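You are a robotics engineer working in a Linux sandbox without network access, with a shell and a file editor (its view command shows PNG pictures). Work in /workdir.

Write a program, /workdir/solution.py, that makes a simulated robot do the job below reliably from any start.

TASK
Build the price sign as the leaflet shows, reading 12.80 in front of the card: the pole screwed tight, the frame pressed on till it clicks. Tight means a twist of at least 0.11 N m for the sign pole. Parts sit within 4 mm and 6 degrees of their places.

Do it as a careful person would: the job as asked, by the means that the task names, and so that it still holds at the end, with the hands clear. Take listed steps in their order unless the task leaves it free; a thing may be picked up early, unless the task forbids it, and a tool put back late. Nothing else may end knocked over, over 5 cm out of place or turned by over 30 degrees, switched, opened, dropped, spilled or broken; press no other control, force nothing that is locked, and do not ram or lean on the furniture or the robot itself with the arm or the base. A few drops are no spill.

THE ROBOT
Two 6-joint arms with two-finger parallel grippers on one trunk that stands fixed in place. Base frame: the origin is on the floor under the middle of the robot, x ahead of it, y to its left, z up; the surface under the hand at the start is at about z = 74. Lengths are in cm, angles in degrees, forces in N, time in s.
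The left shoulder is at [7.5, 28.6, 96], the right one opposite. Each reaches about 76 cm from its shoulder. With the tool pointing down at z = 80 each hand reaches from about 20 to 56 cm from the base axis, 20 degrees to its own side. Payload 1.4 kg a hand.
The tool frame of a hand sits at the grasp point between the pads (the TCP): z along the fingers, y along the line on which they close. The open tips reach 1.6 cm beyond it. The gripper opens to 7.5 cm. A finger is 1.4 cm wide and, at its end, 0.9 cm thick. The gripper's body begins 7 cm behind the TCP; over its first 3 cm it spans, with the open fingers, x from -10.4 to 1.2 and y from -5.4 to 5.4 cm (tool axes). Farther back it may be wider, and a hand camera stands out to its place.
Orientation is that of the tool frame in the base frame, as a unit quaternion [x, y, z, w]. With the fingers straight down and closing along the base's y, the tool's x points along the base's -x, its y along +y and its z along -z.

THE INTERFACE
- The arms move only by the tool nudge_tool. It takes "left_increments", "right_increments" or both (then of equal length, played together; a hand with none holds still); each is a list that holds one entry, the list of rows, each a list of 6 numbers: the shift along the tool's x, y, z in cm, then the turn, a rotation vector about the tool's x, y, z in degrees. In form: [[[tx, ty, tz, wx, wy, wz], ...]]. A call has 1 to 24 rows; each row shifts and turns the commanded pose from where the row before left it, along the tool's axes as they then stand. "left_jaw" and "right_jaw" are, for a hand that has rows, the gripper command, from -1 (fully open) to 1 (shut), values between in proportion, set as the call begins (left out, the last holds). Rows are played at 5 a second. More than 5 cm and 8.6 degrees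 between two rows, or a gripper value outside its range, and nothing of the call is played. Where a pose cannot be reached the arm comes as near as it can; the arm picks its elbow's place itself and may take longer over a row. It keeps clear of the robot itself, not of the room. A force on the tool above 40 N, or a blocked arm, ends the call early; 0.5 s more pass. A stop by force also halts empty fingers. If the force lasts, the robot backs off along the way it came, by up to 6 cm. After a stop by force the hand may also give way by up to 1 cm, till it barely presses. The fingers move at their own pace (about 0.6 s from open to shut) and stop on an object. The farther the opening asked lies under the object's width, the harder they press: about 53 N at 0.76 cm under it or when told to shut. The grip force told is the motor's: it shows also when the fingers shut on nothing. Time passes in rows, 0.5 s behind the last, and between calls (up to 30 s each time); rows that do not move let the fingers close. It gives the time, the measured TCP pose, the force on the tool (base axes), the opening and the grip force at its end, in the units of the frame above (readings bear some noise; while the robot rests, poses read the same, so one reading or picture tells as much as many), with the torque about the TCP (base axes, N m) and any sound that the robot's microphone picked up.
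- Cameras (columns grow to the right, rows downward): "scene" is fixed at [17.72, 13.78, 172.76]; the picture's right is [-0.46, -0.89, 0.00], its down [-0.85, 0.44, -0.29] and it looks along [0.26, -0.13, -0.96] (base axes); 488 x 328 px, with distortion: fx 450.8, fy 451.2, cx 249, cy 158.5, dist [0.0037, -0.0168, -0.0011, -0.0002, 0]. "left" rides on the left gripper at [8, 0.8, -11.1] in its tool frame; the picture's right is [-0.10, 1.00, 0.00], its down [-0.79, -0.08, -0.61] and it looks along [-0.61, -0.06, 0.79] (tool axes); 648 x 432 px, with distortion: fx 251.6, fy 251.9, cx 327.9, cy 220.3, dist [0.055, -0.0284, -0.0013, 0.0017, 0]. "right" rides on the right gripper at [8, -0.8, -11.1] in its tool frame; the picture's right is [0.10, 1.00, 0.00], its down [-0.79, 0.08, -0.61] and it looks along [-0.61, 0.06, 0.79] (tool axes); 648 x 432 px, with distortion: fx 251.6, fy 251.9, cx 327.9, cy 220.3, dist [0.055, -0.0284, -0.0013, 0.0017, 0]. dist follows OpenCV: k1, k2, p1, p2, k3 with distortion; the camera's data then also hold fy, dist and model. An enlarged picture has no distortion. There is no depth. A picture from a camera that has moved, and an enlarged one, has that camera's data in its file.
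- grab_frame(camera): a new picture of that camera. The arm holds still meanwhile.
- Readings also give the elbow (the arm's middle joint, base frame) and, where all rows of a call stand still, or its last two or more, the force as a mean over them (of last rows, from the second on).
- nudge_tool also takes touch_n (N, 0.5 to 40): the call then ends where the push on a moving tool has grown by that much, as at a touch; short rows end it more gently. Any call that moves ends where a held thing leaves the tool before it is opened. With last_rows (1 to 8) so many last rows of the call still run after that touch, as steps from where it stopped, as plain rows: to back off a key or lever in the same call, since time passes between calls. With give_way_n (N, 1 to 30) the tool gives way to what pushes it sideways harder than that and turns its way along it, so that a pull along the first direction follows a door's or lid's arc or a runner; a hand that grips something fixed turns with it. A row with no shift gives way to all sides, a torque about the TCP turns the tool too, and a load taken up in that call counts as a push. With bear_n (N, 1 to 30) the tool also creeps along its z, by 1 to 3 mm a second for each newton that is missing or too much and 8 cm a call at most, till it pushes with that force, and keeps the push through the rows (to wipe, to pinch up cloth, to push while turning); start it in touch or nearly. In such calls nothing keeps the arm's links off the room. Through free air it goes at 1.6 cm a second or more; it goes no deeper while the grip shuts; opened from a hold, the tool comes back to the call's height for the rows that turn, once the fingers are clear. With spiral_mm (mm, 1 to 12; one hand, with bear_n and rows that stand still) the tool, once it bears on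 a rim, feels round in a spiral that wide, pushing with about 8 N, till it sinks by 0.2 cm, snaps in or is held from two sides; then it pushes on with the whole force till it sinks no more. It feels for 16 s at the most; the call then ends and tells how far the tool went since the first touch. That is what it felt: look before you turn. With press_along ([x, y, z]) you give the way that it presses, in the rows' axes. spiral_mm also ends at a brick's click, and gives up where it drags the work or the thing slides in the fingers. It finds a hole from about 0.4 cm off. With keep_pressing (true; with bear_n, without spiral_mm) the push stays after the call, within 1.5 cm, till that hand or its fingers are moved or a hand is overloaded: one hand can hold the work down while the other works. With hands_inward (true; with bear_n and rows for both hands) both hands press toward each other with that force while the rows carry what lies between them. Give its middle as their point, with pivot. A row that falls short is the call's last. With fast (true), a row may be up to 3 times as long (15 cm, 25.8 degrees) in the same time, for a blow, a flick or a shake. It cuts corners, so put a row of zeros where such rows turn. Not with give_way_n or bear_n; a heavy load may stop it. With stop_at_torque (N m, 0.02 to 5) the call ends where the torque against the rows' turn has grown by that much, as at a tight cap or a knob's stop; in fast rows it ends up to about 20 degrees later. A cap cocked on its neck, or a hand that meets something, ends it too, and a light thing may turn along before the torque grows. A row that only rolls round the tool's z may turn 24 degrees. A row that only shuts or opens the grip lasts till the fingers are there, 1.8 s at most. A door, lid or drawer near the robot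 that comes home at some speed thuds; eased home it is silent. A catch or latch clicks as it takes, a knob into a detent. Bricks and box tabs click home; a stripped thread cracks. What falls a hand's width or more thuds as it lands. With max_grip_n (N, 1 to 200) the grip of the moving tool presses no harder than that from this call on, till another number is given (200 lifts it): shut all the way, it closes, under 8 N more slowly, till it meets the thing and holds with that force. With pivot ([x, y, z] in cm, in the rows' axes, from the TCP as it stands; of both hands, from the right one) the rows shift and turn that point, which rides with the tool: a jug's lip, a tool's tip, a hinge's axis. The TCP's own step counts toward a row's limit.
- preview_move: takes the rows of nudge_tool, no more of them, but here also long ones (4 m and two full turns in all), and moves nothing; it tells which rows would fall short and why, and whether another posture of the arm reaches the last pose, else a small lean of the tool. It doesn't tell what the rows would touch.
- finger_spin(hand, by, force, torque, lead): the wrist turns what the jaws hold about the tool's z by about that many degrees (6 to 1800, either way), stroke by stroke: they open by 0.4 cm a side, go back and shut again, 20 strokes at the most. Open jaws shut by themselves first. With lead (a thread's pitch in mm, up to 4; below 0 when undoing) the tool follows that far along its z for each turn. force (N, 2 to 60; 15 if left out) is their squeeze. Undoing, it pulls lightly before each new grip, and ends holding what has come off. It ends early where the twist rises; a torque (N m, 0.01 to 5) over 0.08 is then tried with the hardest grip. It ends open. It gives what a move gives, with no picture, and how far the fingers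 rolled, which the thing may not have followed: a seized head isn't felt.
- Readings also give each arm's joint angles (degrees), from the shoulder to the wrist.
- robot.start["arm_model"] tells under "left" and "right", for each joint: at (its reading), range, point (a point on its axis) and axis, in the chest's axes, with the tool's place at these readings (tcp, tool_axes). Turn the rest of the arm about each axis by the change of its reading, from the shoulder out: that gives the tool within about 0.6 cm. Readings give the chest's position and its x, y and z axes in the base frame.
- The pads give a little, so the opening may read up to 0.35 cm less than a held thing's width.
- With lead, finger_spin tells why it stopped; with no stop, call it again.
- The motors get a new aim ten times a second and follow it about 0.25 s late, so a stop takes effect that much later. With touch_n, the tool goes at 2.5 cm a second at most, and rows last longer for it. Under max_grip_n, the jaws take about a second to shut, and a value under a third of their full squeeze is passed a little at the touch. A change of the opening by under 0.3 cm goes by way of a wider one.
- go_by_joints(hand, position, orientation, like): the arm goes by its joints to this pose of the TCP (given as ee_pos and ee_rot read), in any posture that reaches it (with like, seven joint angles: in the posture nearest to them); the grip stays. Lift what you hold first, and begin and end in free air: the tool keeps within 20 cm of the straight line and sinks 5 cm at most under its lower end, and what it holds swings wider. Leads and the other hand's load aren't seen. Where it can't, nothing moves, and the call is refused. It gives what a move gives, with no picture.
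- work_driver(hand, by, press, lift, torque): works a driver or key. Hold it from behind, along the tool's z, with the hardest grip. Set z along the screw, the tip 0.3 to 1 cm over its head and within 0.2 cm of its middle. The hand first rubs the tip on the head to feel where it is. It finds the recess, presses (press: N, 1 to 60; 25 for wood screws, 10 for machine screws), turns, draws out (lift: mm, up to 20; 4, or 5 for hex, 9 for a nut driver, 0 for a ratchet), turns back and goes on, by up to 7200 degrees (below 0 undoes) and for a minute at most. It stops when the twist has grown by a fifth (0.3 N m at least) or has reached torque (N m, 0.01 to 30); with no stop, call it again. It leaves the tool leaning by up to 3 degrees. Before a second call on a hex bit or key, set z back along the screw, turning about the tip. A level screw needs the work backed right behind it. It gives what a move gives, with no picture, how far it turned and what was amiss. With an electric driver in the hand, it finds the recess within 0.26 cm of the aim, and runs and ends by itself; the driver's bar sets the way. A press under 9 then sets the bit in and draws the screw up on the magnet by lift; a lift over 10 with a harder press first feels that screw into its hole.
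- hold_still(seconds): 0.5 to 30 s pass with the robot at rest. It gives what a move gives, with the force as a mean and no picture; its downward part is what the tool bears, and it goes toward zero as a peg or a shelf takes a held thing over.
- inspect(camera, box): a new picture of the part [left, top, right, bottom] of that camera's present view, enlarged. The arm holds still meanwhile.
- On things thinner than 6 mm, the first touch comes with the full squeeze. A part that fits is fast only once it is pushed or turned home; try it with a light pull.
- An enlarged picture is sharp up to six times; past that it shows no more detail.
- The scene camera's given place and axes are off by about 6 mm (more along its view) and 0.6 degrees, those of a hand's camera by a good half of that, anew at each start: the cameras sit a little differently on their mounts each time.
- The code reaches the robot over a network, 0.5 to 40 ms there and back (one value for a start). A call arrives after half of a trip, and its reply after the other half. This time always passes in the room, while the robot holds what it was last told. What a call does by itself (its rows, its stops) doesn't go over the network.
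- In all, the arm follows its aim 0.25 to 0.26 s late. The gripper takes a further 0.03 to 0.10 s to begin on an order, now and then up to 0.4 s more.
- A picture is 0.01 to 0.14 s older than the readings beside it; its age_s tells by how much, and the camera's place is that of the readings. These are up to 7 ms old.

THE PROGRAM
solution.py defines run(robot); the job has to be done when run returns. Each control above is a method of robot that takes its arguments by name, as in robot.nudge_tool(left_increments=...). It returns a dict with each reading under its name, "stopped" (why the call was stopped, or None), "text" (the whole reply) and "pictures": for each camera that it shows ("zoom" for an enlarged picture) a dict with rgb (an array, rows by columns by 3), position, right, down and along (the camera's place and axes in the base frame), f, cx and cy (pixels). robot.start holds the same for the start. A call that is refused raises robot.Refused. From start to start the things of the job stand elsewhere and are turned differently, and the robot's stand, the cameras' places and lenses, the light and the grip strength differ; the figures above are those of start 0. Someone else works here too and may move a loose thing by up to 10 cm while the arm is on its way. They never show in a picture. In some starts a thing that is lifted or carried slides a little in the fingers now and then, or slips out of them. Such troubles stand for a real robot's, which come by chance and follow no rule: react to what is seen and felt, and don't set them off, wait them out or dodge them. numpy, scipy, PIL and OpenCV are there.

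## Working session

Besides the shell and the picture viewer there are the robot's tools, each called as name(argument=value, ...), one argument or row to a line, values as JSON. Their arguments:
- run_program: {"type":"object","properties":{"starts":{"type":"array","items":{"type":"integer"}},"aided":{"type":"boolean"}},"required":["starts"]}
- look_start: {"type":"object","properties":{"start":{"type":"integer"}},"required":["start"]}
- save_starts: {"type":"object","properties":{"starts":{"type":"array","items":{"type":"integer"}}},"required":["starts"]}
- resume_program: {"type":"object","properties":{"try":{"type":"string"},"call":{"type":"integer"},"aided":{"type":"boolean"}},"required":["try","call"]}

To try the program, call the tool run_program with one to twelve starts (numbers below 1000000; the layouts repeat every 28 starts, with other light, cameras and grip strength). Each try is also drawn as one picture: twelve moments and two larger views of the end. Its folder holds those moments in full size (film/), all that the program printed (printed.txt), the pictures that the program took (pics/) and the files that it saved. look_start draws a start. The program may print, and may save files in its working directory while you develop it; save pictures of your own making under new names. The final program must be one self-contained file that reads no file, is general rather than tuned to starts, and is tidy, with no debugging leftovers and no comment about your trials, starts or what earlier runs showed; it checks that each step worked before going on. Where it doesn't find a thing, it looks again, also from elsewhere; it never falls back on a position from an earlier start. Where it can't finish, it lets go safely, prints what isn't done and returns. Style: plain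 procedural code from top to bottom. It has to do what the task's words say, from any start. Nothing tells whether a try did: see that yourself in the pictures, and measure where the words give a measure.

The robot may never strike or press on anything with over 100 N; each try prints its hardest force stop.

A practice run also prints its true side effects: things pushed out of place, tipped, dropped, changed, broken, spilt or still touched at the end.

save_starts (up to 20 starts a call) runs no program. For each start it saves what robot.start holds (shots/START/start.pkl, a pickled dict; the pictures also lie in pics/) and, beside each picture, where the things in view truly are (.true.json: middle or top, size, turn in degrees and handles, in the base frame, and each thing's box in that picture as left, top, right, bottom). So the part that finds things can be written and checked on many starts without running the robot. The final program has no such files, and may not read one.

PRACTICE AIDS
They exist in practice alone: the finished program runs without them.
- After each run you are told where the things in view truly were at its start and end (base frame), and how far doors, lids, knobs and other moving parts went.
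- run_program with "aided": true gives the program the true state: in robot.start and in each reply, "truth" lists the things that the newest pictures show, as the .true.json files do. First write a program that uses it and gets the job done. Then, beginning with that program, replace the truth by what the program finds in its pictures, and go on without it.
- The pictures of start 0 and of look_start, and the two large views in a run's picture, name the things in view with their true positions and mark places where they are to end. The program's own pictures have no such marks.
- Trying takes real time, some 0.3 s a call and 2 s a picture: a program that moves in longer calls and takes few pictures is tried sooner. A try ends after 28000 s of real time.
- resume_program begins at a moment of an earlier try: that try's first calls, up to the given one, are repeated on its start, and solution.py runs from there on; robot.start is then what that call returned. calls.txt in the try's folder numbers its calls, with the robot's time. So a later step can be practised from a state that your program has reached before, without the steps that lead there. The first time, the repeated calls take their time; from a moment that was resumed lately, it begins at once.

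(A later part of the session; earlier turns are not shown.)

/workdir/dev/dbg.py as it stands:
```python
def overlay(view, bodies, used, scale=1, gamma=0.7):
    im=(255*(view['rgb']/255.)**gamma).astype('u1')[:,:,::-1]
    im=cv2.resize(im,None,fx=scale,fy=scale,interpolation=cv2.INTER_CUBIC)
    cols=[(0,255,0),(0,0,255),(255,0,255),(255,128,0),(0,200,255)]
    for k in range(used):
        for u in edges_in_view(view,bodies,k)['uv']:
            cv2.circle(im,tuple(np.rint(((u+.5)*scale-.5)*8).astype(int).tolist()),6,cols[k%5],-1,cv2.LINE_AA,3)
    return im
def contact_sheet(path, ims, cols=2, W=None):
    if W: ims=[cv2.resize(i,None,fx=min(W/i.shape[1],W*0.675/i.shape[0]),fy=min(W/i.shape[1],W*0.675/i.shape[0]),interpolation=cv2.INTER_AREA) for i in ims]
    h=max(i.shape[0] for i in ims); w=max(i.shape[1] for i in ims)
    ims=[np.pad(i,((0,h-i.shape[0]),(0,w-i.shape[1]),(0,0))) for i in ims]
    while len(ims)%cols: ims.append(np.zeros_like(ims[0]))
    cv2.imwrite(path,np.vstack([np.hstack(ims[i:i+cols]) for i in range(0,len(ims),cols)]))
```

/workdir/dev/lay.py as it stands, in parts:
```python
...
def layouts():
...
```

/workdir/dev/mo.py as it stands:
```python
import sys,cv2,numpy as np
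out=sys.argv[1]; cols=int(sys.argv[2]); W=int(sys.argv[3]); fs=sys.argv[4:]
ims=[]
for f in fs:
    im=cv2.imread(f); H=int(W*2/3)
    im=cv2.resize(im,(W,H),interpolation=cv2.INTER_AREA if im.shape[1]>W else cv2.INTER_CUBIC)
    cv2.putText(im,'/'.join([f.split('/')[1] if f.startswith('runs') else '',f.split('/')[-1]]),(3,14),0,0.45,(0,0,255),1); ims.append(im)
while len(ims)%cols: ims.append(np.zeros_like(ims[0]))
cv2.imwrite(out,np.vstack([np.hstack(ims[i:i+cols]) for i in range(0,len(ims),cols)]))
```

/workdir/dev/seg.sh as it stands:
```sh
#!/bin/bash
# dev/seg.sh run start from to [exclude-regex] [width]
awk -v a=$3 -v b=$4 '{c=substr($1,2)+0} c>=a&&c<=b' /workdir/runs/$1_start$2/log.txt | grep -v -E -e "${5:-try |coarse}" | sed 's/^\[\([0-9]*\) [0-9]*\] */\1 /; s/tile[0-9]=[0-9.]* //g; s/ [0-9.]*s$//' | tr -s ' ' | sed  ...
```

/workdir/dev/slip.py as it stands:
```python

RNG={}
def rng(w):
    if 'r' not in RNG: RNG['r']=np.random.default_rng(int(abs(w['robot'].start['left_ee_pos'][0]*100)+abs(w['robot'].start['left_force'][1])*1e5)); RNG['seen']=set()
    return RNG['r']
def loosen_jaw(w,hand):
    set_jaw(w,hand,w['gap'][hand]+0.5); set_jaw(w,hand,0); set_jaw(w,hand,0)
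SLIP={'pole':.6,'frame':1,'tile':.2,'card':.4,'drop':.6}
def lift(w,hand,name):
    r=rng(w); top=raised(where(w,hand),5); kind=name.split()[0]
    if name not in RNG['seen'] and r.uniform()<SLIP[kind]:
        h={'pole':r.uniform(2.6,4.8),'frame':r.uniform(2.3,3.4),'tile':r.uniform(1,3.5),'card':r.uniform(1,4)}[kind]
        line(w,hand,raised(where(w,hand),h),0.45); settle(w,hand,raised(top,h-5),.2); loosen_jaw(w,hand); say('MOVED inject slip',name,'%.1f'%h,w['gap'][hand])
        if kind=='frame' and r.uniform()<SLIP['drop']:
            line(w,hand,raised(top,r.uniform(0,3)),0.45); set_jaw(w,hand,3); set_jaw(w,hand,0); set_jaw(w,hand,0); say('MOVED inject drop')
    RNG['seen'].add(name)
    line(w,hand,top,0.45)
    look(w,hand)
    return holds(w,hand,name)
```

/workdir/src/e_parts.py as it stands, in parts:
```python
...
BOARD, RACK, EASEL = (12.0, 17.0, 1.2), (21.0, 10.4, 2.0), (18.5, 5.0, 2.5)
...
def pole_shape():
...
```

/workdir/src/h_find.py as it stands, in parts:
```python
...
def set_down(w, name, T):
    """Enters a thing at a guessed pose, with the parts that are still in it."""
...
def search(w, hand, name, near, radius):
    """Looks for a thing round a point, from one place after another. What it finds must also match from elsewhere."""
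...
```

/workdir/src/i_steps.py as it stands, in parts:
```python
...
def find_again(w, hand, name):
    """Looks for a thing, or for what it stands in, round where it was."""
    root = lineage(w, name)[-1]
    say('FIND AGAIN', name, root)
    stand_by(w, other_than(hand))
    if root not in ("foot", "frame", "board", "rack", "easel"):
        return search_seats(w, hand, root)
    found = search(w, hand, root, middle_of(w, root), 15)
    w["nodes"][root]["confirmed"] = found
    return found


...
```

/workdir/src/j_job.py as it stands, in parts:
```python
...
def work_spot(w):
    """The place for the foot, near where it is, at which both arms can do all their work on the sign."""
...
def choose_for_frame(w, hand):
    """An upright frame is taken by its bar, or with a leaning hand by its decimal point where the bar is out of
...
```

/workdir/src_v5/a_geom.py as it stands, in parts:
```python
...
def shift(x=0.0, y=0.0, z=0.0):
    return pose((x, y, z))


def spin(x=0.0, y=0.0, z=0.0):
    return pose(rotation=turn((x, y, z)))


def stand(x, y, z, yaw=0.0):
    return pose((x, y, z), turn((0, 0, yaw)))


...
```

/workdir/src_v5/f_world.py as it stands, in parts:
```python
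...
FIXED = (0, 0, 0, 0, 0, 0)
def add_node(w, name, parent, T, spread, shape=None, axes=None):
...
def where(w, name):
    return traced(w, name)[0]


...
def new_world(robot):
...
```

```bash
cd /workdir; python3 dev/ev.py 039 | sed 's/MOVED inject/INJ/g; s/FIND AGAIN/FA/g; s/nudge_tool {} | STOP stopped in row/STOP/g' | cut -c1-750
```

```text
100 | spot -14 2; @98 INJ slip pole 3.1 0.01; @101 DROPPED pole {'left': 0.01, 'right': 7.49} [40.63 35.22 80.06]; @101 screwpole:FAIL; @101 FA pole pole; @105 SEAT pole board 0.20; @109 SEAT pole board 0.11; @113 SEAT pole board 0.12; @117 SEAT pole foot 0.03; @121 SEAT pole foot 0.03; @125 SEAT pole foot 0.08; @125 screwpole:FAIL; @125 FA pole pole; @129 SEAT pole board 0.19; @133 SEAT pole board 0.12; @137 SEAT pole board 0.12; @141 SEAT pole foot 0.05; @145 SEAT pole foot 0.05; @149 SEAT pole foot 0.08; @149 screwpole:FAIL; @149 FA pole pole; @153 SEAT pole board 0.21; @157 SEAT pole board 0.10; @161 SEAT pole board 0.13; @165 SEAT pole foot 0.03; @169 SEAT pole foot 0.03; @173 SEAT pole foot 0.08; @173 screwpole:FAIL; @173 FA pole pole
101 | @71 INJ slip pole 3.3 0.87; @74 NECK pole 0.87; @83 grip pole 0.47 0.0 -0.0 -0.1 -0.7 -0.6 0.0; @113 grip pole 0.45 0.0 -0.0 0.0 0.0 0.0 0.0; @139 grip pole 0.47 0.0 -0.0 0.0 -0.0 0.0 0.0; @166 grip pole 0.46 0.0 -0.0 0.0 0.0 0.0 -0.0; @194 grip pole 0.47 0.0 -0.0 0.0 0.0 0.0 -0.0; @223 grip pole 0.47 0.0 -0.0 0.0 -0.0 -0.0 0.0; @247 grip pole 0.46 0.0 -0.0 0.0 0.0 0.0 -0.0; @247 screwpole:FAIL x6; tw 0.45; @375 INJ slip frame 3.2 0.0; @379 INJ drop; @382 DROPPED frame {'left': 0.0, 'right': 7.52} [38.32 22.08 80.92]; @382 pressframe:FAIL; @382 FA frame frame; @828 s3 x6; @905 s4 x2
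102 | spot -16 4; tw 0.51; @214 INJ slip frame 2.9 0.0; @218 INJ drop; @221 DROPPED frame {'left': 0.0, 'right': 7.51} [60.25 34.14 81.42]; @221 pressframe:FAIL; @221 FA frame frame; @274 refit board 0.7 1.0 0.6 -0.0 0.0 -0.0 0.4; @281 refit board 0.85 -1.0 -0.5 0.0 -0.0 0.0 -0.6; @281 pressframe:FAIL; @294 FA frame frame; @307 pressframe:FAIL; @625 s3 x2
104 | spot -8 0; tw 0.38; @203 INJ slip frame 2.7 0.47; @206 refit board 0.72 0.5 -0.4 -0.0 0.0 0.0 -0.6; @206 NECK frame 0.47; @346 INJ slip tile 3 1.7 0.48; @357 grip tile 3 0.74 -0.0 0.0 1.8 0.2 -0.3 -0.5; @515 INJ slip card 4.0 0.17; @524 grip card 0.48 0.8 -0.0 0.2 -0.0 13.3 -0.1; @553 refit easel 0.84 -0.9 -0.0 -0.0 -0.0 0.0 4.0; @556 checksign:FAIL; @560 checksign:FAIL; @564 checksign:FAIL; @568 checksign:FAIL; @572 checksign:FAIL
105 | tw 0.32; @178 INJ slip frame 2.9 2.93; @182 INJ drop; @185 DROPPED frame {'left': 0.0, 'right': 7.51} [31.83 17.14 80.61]; @185 pressframe:FAIL; @185 FA frame frame; @230 refit board 0.75 -0.0 0.5 0.0 -0.0 -0.0 1.2; @230 pressframe:FAIL; @264 pressframe:FAIL; @283 refit board 0.75 0.0 -0.8 0.0 -0.0 0.0 0.1; @295 pressframe:FAIL; @305 FA frame frame; @319 pressframe:FAIL
108 | tw 0.38; @185 INJ slip frame 3.1 0.46; @188 NECK frame 0.46; @273 grip tile 6 0.61 0.0 0.0 0.8 0.1 1.5 -0.1; @482 INJ slip card 3.3 0.01; @485 DROPPED card {'left': 7.52, 'right': 0.01} [41.78 -17.35 79.57]; @485 s4:FAIL; @485 FA card card; @491 SEAT card easel 0.91; @495 SEAT card easel 0.87
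117 | tw 0.46; @183 INJ slip frame 2.7 0.51; @186 refit board 0.75 0.5 -0.3 0.0 0.0 0.0 -0.4; @186 NECK frame 0.51; @376 s1 x2
120 | spot -4 4; @99 INJ slip pole 4.7 0.0; @102 DROPPED pole {'left': 0.0, 'right': 7.51} [34.28 15.38 80.4]; @102 screwpole:FAIL; @102 FA pole pole; @106 SEAT pole board 0.69; @110 SEAT pole board 0.63; tw 0.40; @258 INJ slip frame 3.3 0.0; @262 INJ drop; @265 DROPPED frame {'left': 0.0, 'right': 7.51} [45.85 8.95 81.21]; @265 pressframe:FAIL; @265 FA frame frame; @522 INJ slip tile 4 3.3 0.0; @525 DROPPED tile 4 {'left': 7.46, 'right': 0.0} [40.22 -22.59 79.35]; @525 s3:FAIL; @525 FA tile 4 tile 4; @530 SEAT tile 4 rack 0.72; @534 SEAT tile 4 rack 0.85
84 | @68 INJ slip pole 4.5 0.0; @71 DROPPED pole {'left': 0.0, 'right': 7.51} [34.85 25.64 80.31]; @71 screwpole:FAIL; @71 FA pole pole; @75 SEAT pole board 0.64; @79 SEAT pole board 0.56; tw 0.36; @217 INJ slip frame 3.2 0.48; @221 INJ drop; @224 DROPPED frame {'left': 0.01, 'right': 7.51} [50.22 26.75 79.87]; @224 pressframe:FAIL; @224 FA frame frame; @265 pressframe:FAIL
88 | @68 INJ slip pole 3.9 0.0; @71 DROPPED pole {'left': 0.0, 'right': 7.47} [31.08 32.17 80.31]; @71 screwpole:FAIL; @71 FA pole pole; @75 SEAT pole board 0.18; @79 SEAT pole board 0.06; @83 SEAT pole board 0.10; @89 SEAT pole foot 0.03; @93 SEAT pole foot 0.03; @97 SEAT pole foot 0.03; @97 screwpole:FAIL; @97 FA pole pole; @103 SEAT pole board 0.18; @107 SEAT pole board 0.07; @111 SEAT pole board 0.10; @117 SEAT pole foot 0.03; @121 SEAT pole foot 0.03; @125 SEAT pole foot 0.03; @125 screwpole:FAIL; @125 FA pole pole; @131 SEAT pole board 0.20; @135 SEAT pole board 0.10; @139 SEAT pole board 0.12; @145 SEAT pole foot 0.04; @149 SEAT pole foot 0.04; @153 SEAT pole foot 0.04; @153 screwpole:FAIL; @153 FA pole pole; @159 SEAT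 pole board 0.2
93 | spot 0 2; @91 INJ slip pole 3.5 0.86; @94 NECK pole 0.86; @102 grip pole 0.43 -0.1 0.2 1.1 -3.1 -1.4 0.1; @130 grip pole 0.45 -0.0 0.1 -0.0 -0.2 -0.1 0.0; @163 grip pole 0.45 0.0 -0.0 0.0 0.1 0.0 -0.0; @191 grip pole 0.56 0.0 -0.1 0.2 1.7 0.6 -0.0; @219 grip pole 0.45 -0.0 0.1 0.0 -2.0 -0.7 0.0; @247 grip pole 0.57 0.1 -0.2 0.2 3.0 0.9 -0.0; tw 0.31; @345 screwpole x6; @367 INJ slip frame 2.7 0.49; @371 INJ drop; @374 refit board 0.73 0.4 -0.1 0.0 0.0 0.0 -0.1; @374 DROPPED frame {'left': 0.0, 'right': 7.5} [45.07 29.76 80.29]; @374 pressframe:FAIL; @374 FA frame frame
95 | spot 0 2; @101 INJ slip pole 3.6 0.04; @104 DROPPED pole {'left': 0.04, 'right': 7.51} [36.87 25.52 80.4]; @104 screwpole:FAIL; @104 FA pole pole; @108 SEAT pole board 0.01; @112 SEAT pole board 0.03; @116 SEAT pole board 0.02; @120 SEAT pole foot 0.04; @124 SEAT pole foot 0.03; @128 SEAT pole foot 0.04; @128 screwpole:FAIL; @128 FA pole pole; @134 SEAT pole board 0.02; @138 SEAT pole board 0.03; @142 SEAT pole board 0.02; @146 SEAT pole foot 0.04; @150 SEAT pole foot 0.03; @154 SEAT pole foot 0.04; @154 screwpole:FAIL; @154 FA pole pole; @160 SEAT pole board 0.01; @164 SEAT pole board 0.03; @168 SEAT pole board 0.02; @172 SEAT pole foot 0.04; @176 SEAT pole foot 0.03; @180 SEAT pole foot 0.04; @180 screwpole:FAIL; @180 FA pole pole; @
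```

```bash
cd /workdir && dev/seg.sh 039 105 185 320 "coarse|try |obs" 130 | head -70; dev/seg.sh 039 104 512 560 "coarse|try " 150 | head -50
```

```text
185 DROPPED frame {'left': .0, 'right': 7.51} [31.83 17.14 80.61]
185 STEP press_frame False
185 FIND AGAIN frame frame
199 pick frame [4.5 .9 3.5] [.5 -.87 -.]
202 REFIT frame .56 .58 [-.01 .12 -.02 -.24 .23 .25]
205 REFIT frame .59 .55 [.01 .14 .03 .19 .18 .94]
205 in place frame ['0.56 .56', '0.59 .59']
206 down frame 2.5 [.09 -.1 .16 -.6 -.72 -.4]
207 down frame 0 [.09 -.12 .16 -.54 -.67 -.44]
211 REFIT frame .46 .48 [-.1 -.17 -.01 .04 -.04 -.17]
213 gap frame 2.05
225 nudge_tool {} | left hand out of reach, approached as far as the arm can: row 8 (row 8: the arm would meet the robot's body; s
226 nudge_tool {} | left hand out of reach, approached as far as the arm can: row 1 (row 1: the arm would meet the robot's body; s
230 REFIT board .25 .75 [-.01 .53 . -. -. 1.25]
230 STEP press_frame False
230 pick frame [4.5 .9 3.5] [. -1. -.]
237 in place frame ['0.71 .71', '0.72 .72']
238 down frame 2.5 [.07 -.05 .37 -.28 .09 .14]
239 down frame 0 [.04 -.04 .42 -.26 .09 .13]
249 gap frame 2.01
264 STEP press_frame False
264 pick frame [4.5 .9 3.5] [. -1. -.]
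268 in place frame ['0.70 .70', '0.70 .70']
269 down frame 2.5 [-.08 -.1 .21 -.01 .2 -.18]
270 down frame 0 [-. -.21 .29 -. .09 -.44]
280 gap frame 2.03
283 REFIT board .15 .75 [.04 -.78 . -. . .12]
295 STEP press_frame False
295 pick frame [4.5 .9 3.5] [.5 -.87 -.]
301 in place frame ['0.62 .62', '0.62 .62']
302 down frame 2.5 [.03 -.18 .41 -.63 -.4 -.34]
303 nudge_tool {} | left hand out of reach, approached as far as the arm can: row 1 (row 1: the arm would meet the robot's body; s
303 down frame 0 [.06 -.21 2.74 -.61 -.26 -.45]
304 nudge_tool {} | left hand out of reach, approached as far as the arm can: row 1 (row 1: the arm would meet the robot's body; s
305 FIND AGAIN frame frame
319 STEP press_frame False
319 STEP put_back left None
320 STEP stand_by left None
320 STEP put_back right None
320 STEP stand_by right None
515 MOVED inject slip card 4.0 .17
518 obs 120 r f252 foot=.81 frame=.68 board=.85 pole=.62 rack=.81 easel=.73 card=.82
518 REFIT frame .68 .67 [. . .01 . . -.39]
521 obs 121 r f252 frame=.61 board=.76 card=.42
521 REFIT frame .61 .62 [-. .01 -.1 -.03 . -.02]
522 obs 122 l f252 foot=.87 frame=.73 board=.79 pole=.66 rack=.77 easel=.41 card=.43
522 REFIT easel .41 .47 [-.12 .16 . . -. -2.02]
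524 obs 123 r f401 frame=.65 board=.79
524 obs 124 l f791 frame=.82
524 GRIP card .48 [.83 -.02 .2 -. 13.3 -.12]
524 in place frame ['0.61 .54', '0.73 .82', '0.65 .63', '0.82 .80']
531 obs 125 l f1322 frame=.77 rack=.79 easel=.41 card=.61
531 REFIT easel .41 .42 [.04 .11 . -. . .42]
532 obs 126 r f1143 frame=.48 board=.74 card=.43
532 REFIT frame .48 .45 [-. .01 .02 . . .]
537 above card [.03 -.01 .24]
538 touch [.21 -.02 -1.07]
540 obs 127 l f1342 frame=.77 pole=.77 rack=.77 easel=.28 card=.89
540 REFIT easel .28 .30 [. . . . . .]
541 obs 128 r f1143 frame=.57 board=.64 card=.25
541 REFIT frame .57 .55 [-. . .02 . . -.05]
541 seen [.19 -.01 -1.06]
544 in frame card [.81 .91 1.6] [-.58 -2.15 -.84]
549 obs 129 l f907 frame=.83 pole=.72 rack=.79 easel=.32 card=.34
549 REFIT easel .32 .55 [-.36 -.06 -. -. . .51]
550 obs 130 r f252 frame=.70 board=.79 card=.68
550 in frame card [.31 .9 1.58] [-1.52 -1.74 -.88]
550 STEP fit_sheet 4 True
553 obs 131 l f252 foot=.72 frame=.72 board=.79 pole=.75 rack=.76 easel=.46 card=.42
553 REFIT easel .46 .84 [-.91 -.03 -. -. . 3.98]
554 obs 132 l f756 frame=.83 pole=.68 rack=.82 easel=.90 card=.33
555 obs 133 r f252 foot=.50 frame=.75 board=.84 pole=.70 rack=.75 easel=.75 card=.04
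555 REFIT foot .50 .50 [.1 .03 -. . -. .]
556 obs 134 r f776 frame=.82 board=.81 pole=.60 card=.05
556 CHECK tile 6 [-.03 -.04 .22] .6582978448083958
556 in place tile 6 ['0.57 .67', '0.66 .68', '0.60 .51', '0.48 .59']
556 CHECK tile 3 [.04 -.02 .04] .8955449079808151
556 in place tile 3 ['0.64 .67', '0.90 .68', '0.55 .51', '0.74 .59']
556 CHECK tile 0 [-.05 -. .04] .758788194706021
556 in place tile 0 ['0.58 .67', '0.64 .68', '0.52 .51', '0.76 .59']
556 CHECK tile 4 [.04 -.04 .03] .7626960476000801
556 in place tile 4 ['0.62 .67', '0.76 .68', '0.58 .51', '0.67 .59']
556 CHECK card [.31 -.01 -1.53] .41523884496823843
556 in place card ['0.42 .67', '0.33 .68', '0.04 .51', '0.05 .59']
556 STEP check_sign False
557 obs 135 l f252 foot=.72 frame=.72 board=.80 pole=.74 rack=.76 easel=.84 card=.41
558 obs 136 l f756 frame=.83 pole=.68 rack=.82 easel=.90 card=.32
559 obs 137 r f252 foot=.48 frame=.74 board=.84 pole=.68 rack=.76 easel=.75 card=.06
559 REFIT foot .48 .50 [.07 -.02 -. . -. .]
560 obs 138 r f776 frame=.81 board=.81 pole=.59 card=.04
```

```bash
cd /workdir && python3 dev/mo.py /tmp/a.png 4 420 runs/039_start104/o1{19,20,21,22,23,24,25,26,27,29,30,31}.jpg
```

```text
(no output)
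```

View /tmp/a.png

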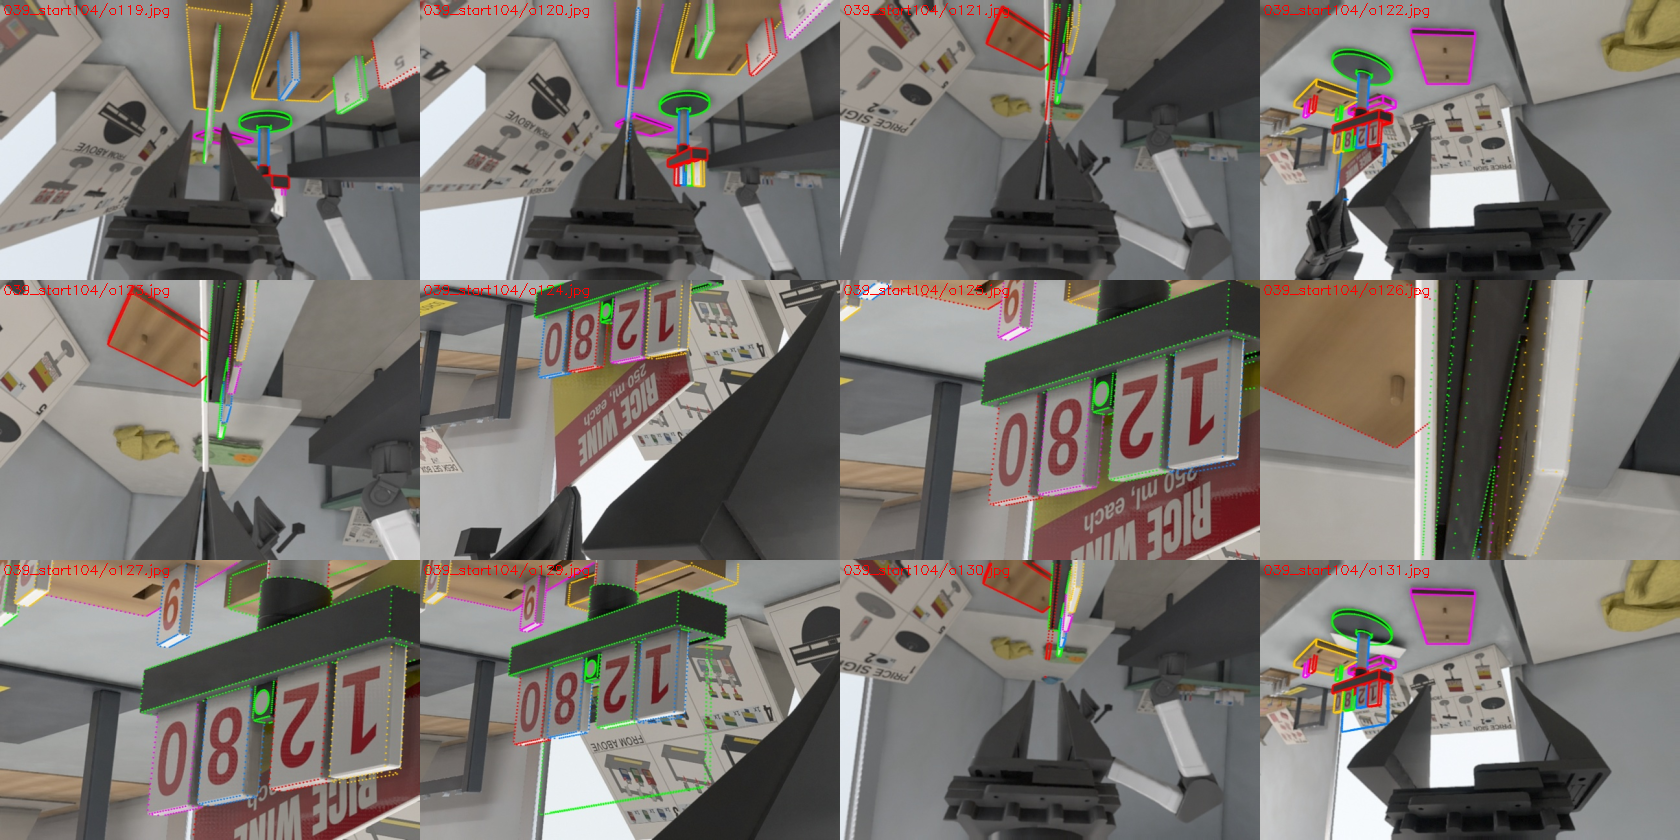

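```bash
cd /workdir && cat dev/t42.py dev/t41.py dev/lay.py | head -60; nproc
```

```text
exec(open('/workdir/dev/lib.py').read())
ims=[]
for n in (9,12,20,23):
    v=loadv('/workdir/runs/035_start86/v%03d.pkl'%n)
    T=v['poses']['frame']; print((v['cam']@T)[:3].round(2))
    ims.append(crop({'view':v,'T':T,'others':[]},frame_shape(),size=(640,430)))
contact_sheet('/workdir/dev/a.png',ims)
exec(open('/workdir/dev/lib.py').read())
import inspect
old=shown_edges
src=open('/workdir/src/b_model.py').read()
src=src[src.index('def shown_edges'):].replace("weight = np.where(both & (sign == 0), 0.5, 1.0)","weight = np.where(both & (sign == 0), 0.5, 1.0) * np.where(E[:, 12] != 0, np.clip(2 * c1, 0.2, 1), 1)")
exec(src); new=shown_edges
shapes={'foot':foot_shape(),'pole':pole_shape(),'frame':frame_shape(),'board':block_shape(BOARD),'rack':block_shape(RACK),'easel':block_shape(EASEL),'card':block_shape(CARD),'left':palm_shape(),'right':palm_shape()}
for k in range(7): shapes['tile %d'%k]=block_shape(TILE)
for h in HANDS:
    for s in (-1,1): shapes[f'{h} finger {s}']=finger_shape(s)
for d in ['035_start86','034_start86','034_start85','034_start77']:
    R=[]
    for f in sorted(glob.glob('/workdir/runs/'+d+'/v*.pkl')):
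        v=loadv(f)
        if 'frame' not in v['match']: continue
        B=[(shapes['frame'],v['poses']['frame'])]+[(shapes[n],T) for n,T in v['poses'].items() if n!='frame']
        r=[]
        for shown_edges in (old,new):
            r.append(fit(v,B,np.diag([.03,.03,.03,.2,.2,.2]))[2][0])
        R.append(r+[v['f']<300])
    R=np.array(R)
    for z in (1,0):
        S=R[R[:,2]==z]
        if len(S): print(d,'wide' if z else 'zoom',len(S),np.percentile(S[:,0],[5,25,50,75]),np.percentile(S[:,1],[5,25,50,75]))
import json,glob,pickle,numpy as np
def layouts():
    out={}
    for s in sorted(int(x.split('/')[3]) for x in glob.glob('/workdir/shots/*/start.pkl')):
        th={}
        for c in ['scene','left','right']:
            for t in json.load(open(f'/workdir/shots/{s}/pics/000_{c}.true.json'))['things']: th[t['name']]=t
        d={}
        a,b=np.array(th['number eight tile']['centre']),np.array(th['number one tile']['centre']); yaw=th['number one tile']['yaw']
        Y=np.array([-np.sin(np.radians(yaw)),np.cos(np.radians(yaw)),0]); X=np.array([Y[1],-Y[0],0])
        c=(a+b)/2+1.3*X; d['holder']=(c[0],c[1],74,yaw)
        t=th['rice wine card']; d['card']=(*t['centre'][:2],74,t['yaw'])
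        t=th['sign pole']; d['pole']=(*t['centre'][:2],75.2,t['yaw']); a=np.radians(t['yaw']); d['board']=(t['centre'][0]-5*np.sin(a),t['centre'][1]+5*np.cos(a),74,t['yaw'])
        d['frame']=th['number frame']
        if 'sign foot' in th: f=th['sign foot']['centre'][:2]
        elif 'chalk box' in th: f=np.array(th['chalk box']['centre'][:2])+[10.5,74]
        else: f={12:(38.1,.5),27:(48.1,10.5)}[s]
        d['foot']=(f[0],f[1],74,-90); out[s]=d
    return out
2
```

```bash
cd /workdir && cat > dev/t50.py <<'E'
exec(open('/workdir/dev/lib.py').read())
exec(open('/workdir/dev/lay.py').read())
def say(*a): pass
class R: pass
L=layouts()
for s in sorted(L):
    d=L[s]; r=R(); r.start=pickle.load(open(f'/workdir/shots/{s}/start.pkl','rb')); w=new_world(r)
    for n,k in (('foot','foot'),('board','board'),('rack','holder'),('easel','card')): set_down(w,n,stand(*d[k]))
    w['tiles']=['tile 6','tile 3','tile 0','tile 4']
    set_down(w,'frame',stand(*d['frame']['centre'][:2],74,d['frame']['yaw']))
    spot=work_spot(w); set_down(w,'foot',stand(*spot,-90)); add_node(w,'pole','foot',shift(z=2),FIXED,pole_shape())
    out=[]
    for down in (90,-90):
        for yaw in (90,-90):
            T=where(w,"board") @ spin(z=yaw) @ shift(0, 2.7 * np.sign(down), BOARD[2] + 1.5) @ spin(x=-down) @ shift(z=-3.5)
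            set_down(w,'frame',T); out.append(choose_for_frame(w,'left')[0])
    print(s,np.round(d['board']),np.round(spot[:2]),np.round(out,1),flush=True)
E
time python3 dev/t50.py
```

```text
0 [ 41.  27.  74. -87.] [41.  8.] [ 0.1 10.6 12.3  3.6]
1 [ 27.  23.  74. -75.] [33.  6.] [ 1.2 16.5 19.   3.5]
2 [ 34.  28.  74. -78.] [38. 10.] [ 0.  13.  17.3  3.6]
3 [ 49.  28.  74. -91.] [38. 12.] [0.2 0.1 3.6 3.7]
4 [ 35.  31.  74. -96.] [38. 10.] [0.  2.3 4.7 3.6]
6 [  47.   24.   74. -103.] [39.  6.] [0.1 7.5 8.9 3.5]
7 [ 44.  18.  74. -92.] [38.  4.] [ 0.1 14.3 17.2  3.5]
8 [  38.   15.   74. -112.] [34. -0.] [ 1.1 21.2 23.9  3.5]
9 [  41.   31.   74. -104.] [38. 12.] [ 0.1 14.2 17.8  3.6]
10 [  38.   19.   74. -112.] [33.  0.] [ 1.3  9.2 15.   3.6]
11 [ 43.  27.  74. -85.] [40. 10.] [ 0.  19.7 21.1  3.5]
12 [  44.   21.   74. -123.] [36.  0.] [0.2 0.8 3.6 3.6]
13 [ 45.  29.  74. -76.] [41. 14.] [0.1 0.1 3.6 3.6]
14 [ 41.  34.  74. -98.] [43. 10.] [0.  1.2 3.6 3.7]
15 [ 50.  29.  74. -92.] [39. 12.] [0.1 0.1 3.6 3.6]
16 [ 45.  37.  74. -71.] [35. 20.] [0.  0.2 3.7 3.7]
17 [ 29.  21.  74. -76.] [33.  0.] [ 1.2  9.3 11.5  3.6]
18 [  56.   34.   74. -119.] [37. 20.] [517.1   0.    3.7 533.5]
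19 [ 35.  25.  74. -95.] [38.  6.] [ 0.1 10.5 17.4  3.5]
20 [  48.   24.   74. -122.] [42. 10.] [63.5  4.6  4.9 53.3]
21 [ 27.  17.  74. -90.] [33.  0.] [ 1.2 12.5 13.5  3.6]
22 [  38.   17.   74. -100.] [36.  2.] [ 0.  17.9 25.   3.5]
23 [ 49.  25.  74. -69.] [36.  6.] [  0.1 155.  127.3   3.5]
24 [ 27.  24.  74. -88.] [33.  6.] [ 1.2 13.  16.8  3.6]
25 [ 35.  24.  74. -96.] [38.  2.] [ 0.   6.4 13.5  3.5]
26 [ 55.  14.  74. -88.] [38.  4.] [  0.1 420.  418.9   3.5]
27 [  50.   31.   74. -121.] [42. 12.] [234.9   3.    5.1 207.2]
Still running in the background as job /tmp/bash_jobs.1000/bf1ad7caed85 (pid 5205).
```

```bash
cd /workdir && kill -- -$(cat /tmp/bash_jobs.1000/bf1ad7caed85/pid) 2>/dev/null; cat > dev/t51.py <<'E'
exec(open('/workdir/dev/lib.py').read())
exec(open('/workdir/dev/lay.py').read())
def say(*a): pass
class R: pass
L=layouts()
SP={0:(41,8),1:(33,6),8:(34,0),11:(40,10),18:(37,20),21:(33,0),22:(36,2),23:(36,6),26:(38,4),27:(42,12),7:(38,4)}
for s in SP:
    d=L[s]; r=R(); r.start=pickle.load(open(f'/workdir/shots/{s}/start.pkl','rb')); w=new_world(r)
    for n,k in (('foot','foot'),('board','board'),('rack','holder'),('easel','card')): set_down(w,n,stand(*d[k]))
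    set_down(w,'foot',stand(*SP[s],74,-90)); add_node(w,'pole','foot',shift(z=2),FIXED,pole_shape())
    out=[]; t=time.time()
    for down in (90,-90):
        for yaw in (0,180):
            T=where(w,"board") @ spin(z=yaw) @ shift(0, 0, BOARD[2] + 1.5) @ spin(x=-down) @ shift(z=-3.5)
            set_down(w,'frame',T); out.append(choose_for_frame(w,'left')[0])
    print(s,np.round(d['board']),np.round(out,1),'%.1fs'%(time.time()-t),flush=True)
E
OMP_NUM_THREADS=1 timeout 500 python3 dev/t51.py
```

```text
0 [ 41.  27.  74. -87.] [50.   1.2  3.7 32. ] 1.2s
1 [ 27.  23.  74. -75.] [ 1.2 20.2 27.4  3.7] 1.1s
8 [  38.   15.   74. -112.] [87.3  1.2  3.6 69.1] 1.1s
11 [ 43.  27.  74. -85.] [117.3   1.3   3.6 101. ] 1.4s
18 [  56.   34.   74. -119.] [579.1   1.2   3.7 587.1] 1.4s
21 [ 27.  17.  74. -90.] [ 1.3 21.4 27.2  3.6] 1.2s
22 [  38.   17.   74. -100.] [39.7  1.1  3.6 26.3] 1.0s
23 [ 49.  25.  74. -69.] [332.6   1.2   3.6 343.8] 1.2s
26 [ 55.  14.  74. -88.] [795.7   1.2   3.6 807.7] 1.2s
27 [  50.   31.   74. -121.] [341.7   1.3   3.7 344.7] 1.3s
7 [ 44.  18.  74. -92.] [211.3   1.2   3.6 198.2] 1.1s
```

```bash
cd /workdir && dev/seg.sh 039 101 71 140 "coarse|try |REFIT" 110 | head -34; python3 dev/mo.py /tmp/a.png 4 420 runs/039_start101/o02{2,3,4,5,6,7,8,9}.jpg
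```

```text
71 MOVED inject slip pole 3.3 .87
74 obs 20 l f252 foot=.66 frame=.57 board=.75 pole=.49
74 NECK pole .87
78 obs 21 l f252 foot=.82 frame=.00 pole=.68 rack=.82
79 obs 22 r f252 foot=.82 frame=.52 board=.84 pole=.59 rack=.75 easel=.83 card=.81
83 obs 23 l f965 foot=.72 rack=.93
83 obs 24 r f849 foot=.77 frame=.55 board=.79
83 GRIP pole .47 [.02 -.01 -.1 -.69 -.57 .]
83 in place foot ['0.82 .82', '0.82 .82', '0.72 .72', '0.77 .77']
92 obs 25 r f1204 foot=.72 frame=.27 board=.68 pole=.16
93 obs 26 l f1412 foot=.75 pole=.53
98 above pole [-.04 .02 .36]
99 touch [.12 .16 -.06]
108 obs 27 r f1212 foot=.74 frame=.16 board=.70 pole=.06
109 obs 28 l f1400 foot=.77 pole=.51
109 seen [.08 .11 -.02]
113 obs 29 l f982 foot=.81 rack=.96
113 obs 30 r f854 foot=.78 frame=.56 board=.78
113 GRIP pole .45 [.01 -.01 .03 .02 .02 .]
121 obs 31 r f1200 foot=.74 frame=.18 board=.71 pole=.20
122 obs 32 l f1400 foot=.81 pole=.52
124 above pole [-.09 .05 .3]
125 touch [-. .12 -.06]
134 obs 33 r f1200 foot=.75 frame=.19 board=.69 pole=.07
135 obs 34 l f1400 foot=.78 pole=.52
135 seen [-.07 .03 -.01]
139 obs 35 l f982 foot=.83 rack=.96
139 obs 36 r f849 foot=.78 frame=.57 board=.78
139 GRIP pole .47 [.01 -.01 .02 -. .01 .]
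```

View /tmp/a.png

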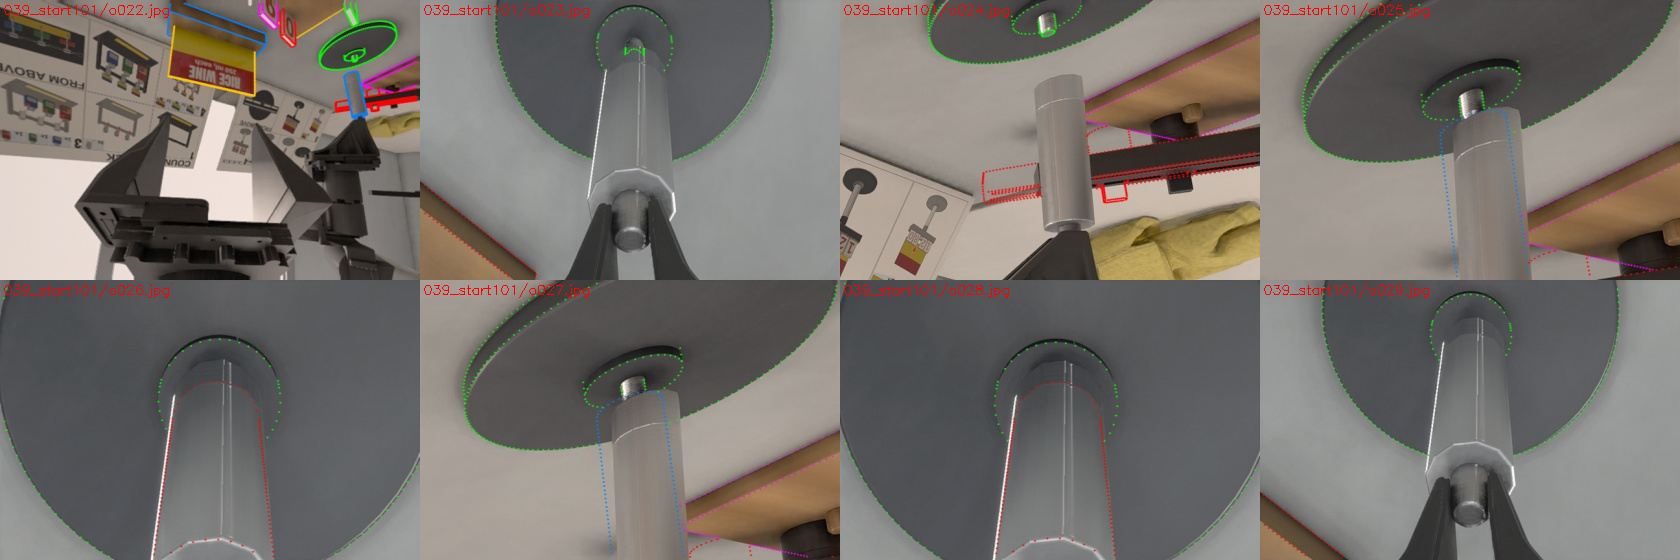

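```bash
cd /workdir && cat > /tmp/s.py <<'E'
import re,glob,numpy as np
np.set_printoptions(precision=2,suppress=True,linewidth=200)
P={'tile 6':(-6.57,-.69),'tile 3':(-2.67,-.69),'tile 0':(2.67,-.69),'tile 4':(6.57,-.69),'card':(0,.9)}
A={'tile':[],'card':[]};B={'tile':[],'card':[]};M={'tile':[],'card':[]};C={'tile':[],'card':[]};N=[]
for d in sorted(glob.glob('/workdir/runs/03[6-9]_start*')):
    seq=[];obs=[]
    for l in open(d+'/log.txt'):
        m=re.search(r'in frame (tile \d|card) \[(.*?)\]',l)
        if m: name=m.group(1); seq.append(np.array(m.group(2).split(),float)-(*P[name],3))
        if ' obs ' in l: obs.append(l)
        m=re.search(r'CHECK (tile \d|card) \[(.*?)\] (\S+)',l)
        if m and d[-12:]!='039_start104': C[m.group(1)[:4]].append(np.r_[np.array(m.group(2).split(),float),float(m.group(3))])
        if 'STEP fit_sheet' in l:
            if 'True' in l and not (d[-12:]=='039_start104' and name=='card'):
                A[name[:4]].append(seq[-2]);B[name[:4]].append(seq[-1]); N.append(len(seq)-1)
                M[name[:4]].append([float((re.search(name.replace(' ','')+r'=([\d.]+)',o) or [0,0])[1]) for o in obs[-2:]])
            elif seq: print(d[-12:],name,'FAIL',len(seq),seq[-1])
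            seq=[]
for k in A:
    for t,X in (('held',A),('let go',B),('match l,r',M),('check',C)): print(k,t,len(X[k]),*np.percentile(X[k],[0,3,50,97,100],axis=0).T)
print(np.bincount(N))
E
python3 /tmp/s.py
```

```text
037_start100 tile 3 FAIL 6 [ 0.3  -0.13  0.9 ]
037_start109 tile 6 FAIL 6 [-0.24  0.    1.24]
038_start106 tile 4 FAIL 2 [ 0.02 -0.02  0.36]
038_start113 tile 3 FAIL 7 [0.03 0.02 0.51]
038_start120 tile 0 FAIL 6 [-0.11  0.03  1.33]
038_start120 tile 4 FAIL 6 [-0.22  0.14  1.31]
039_start104 card FAIL 2 [ 0.31  0.   -1.42]
tile held 172 [-0.11 -0.04  0.07  0.2   0.25] [-0.23 -0.17 -0.06  0.05  0.11] [-0.39 -0.1   0.    0.09  0.23]
tile let go 172 [-0.08 -0.06  0.02  0.08  0.1 ] [-0.06 -0.04 -0.01  0.03  0.05] [-0.33  0.    0.02  0.29  0.33]
tile match l,r 172 [0.37 0.53 0.7  0.84 0.9 ] [0.5  0.62 0.78 0.93 0.97]
tile check 168 [-0.09 -0.04  0.02  0.08  0.09] [-0.06 -0.04 -0.01  0.04  0.06] [-0.33  0.    0.02  0.31  0.34] [0.67 0.74 0.89 0.93 0.94]
card held 42 [-0.07 -0.02  0.11  0.22  0.24] [-0.15 -0.14 -0.04  0.07  0.09] [-0.08 -0.08 -0.03  0.07  0.11]
card let go 42 [-0.11 -0.06  0.03  0.09  0.11] [-0.09 -0.05  0.    0.05  0.08] [-0.04 -0.03  0.    0.05  0.08]
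card match l,r 42 [0.44 0.48 0.84 0.91 0.91] [0.3  0.46 0.77 0.92 0.92]
card check 42 [-0.08 -0.04  0.07  0.12  0.22] [-0.11 -0.07  0.01  0.07  0.09] [-0.03 -0.02  0.    0.04  0.07] [0.45 0.59 0.88 0.95 0.95]
[  0 214]
```

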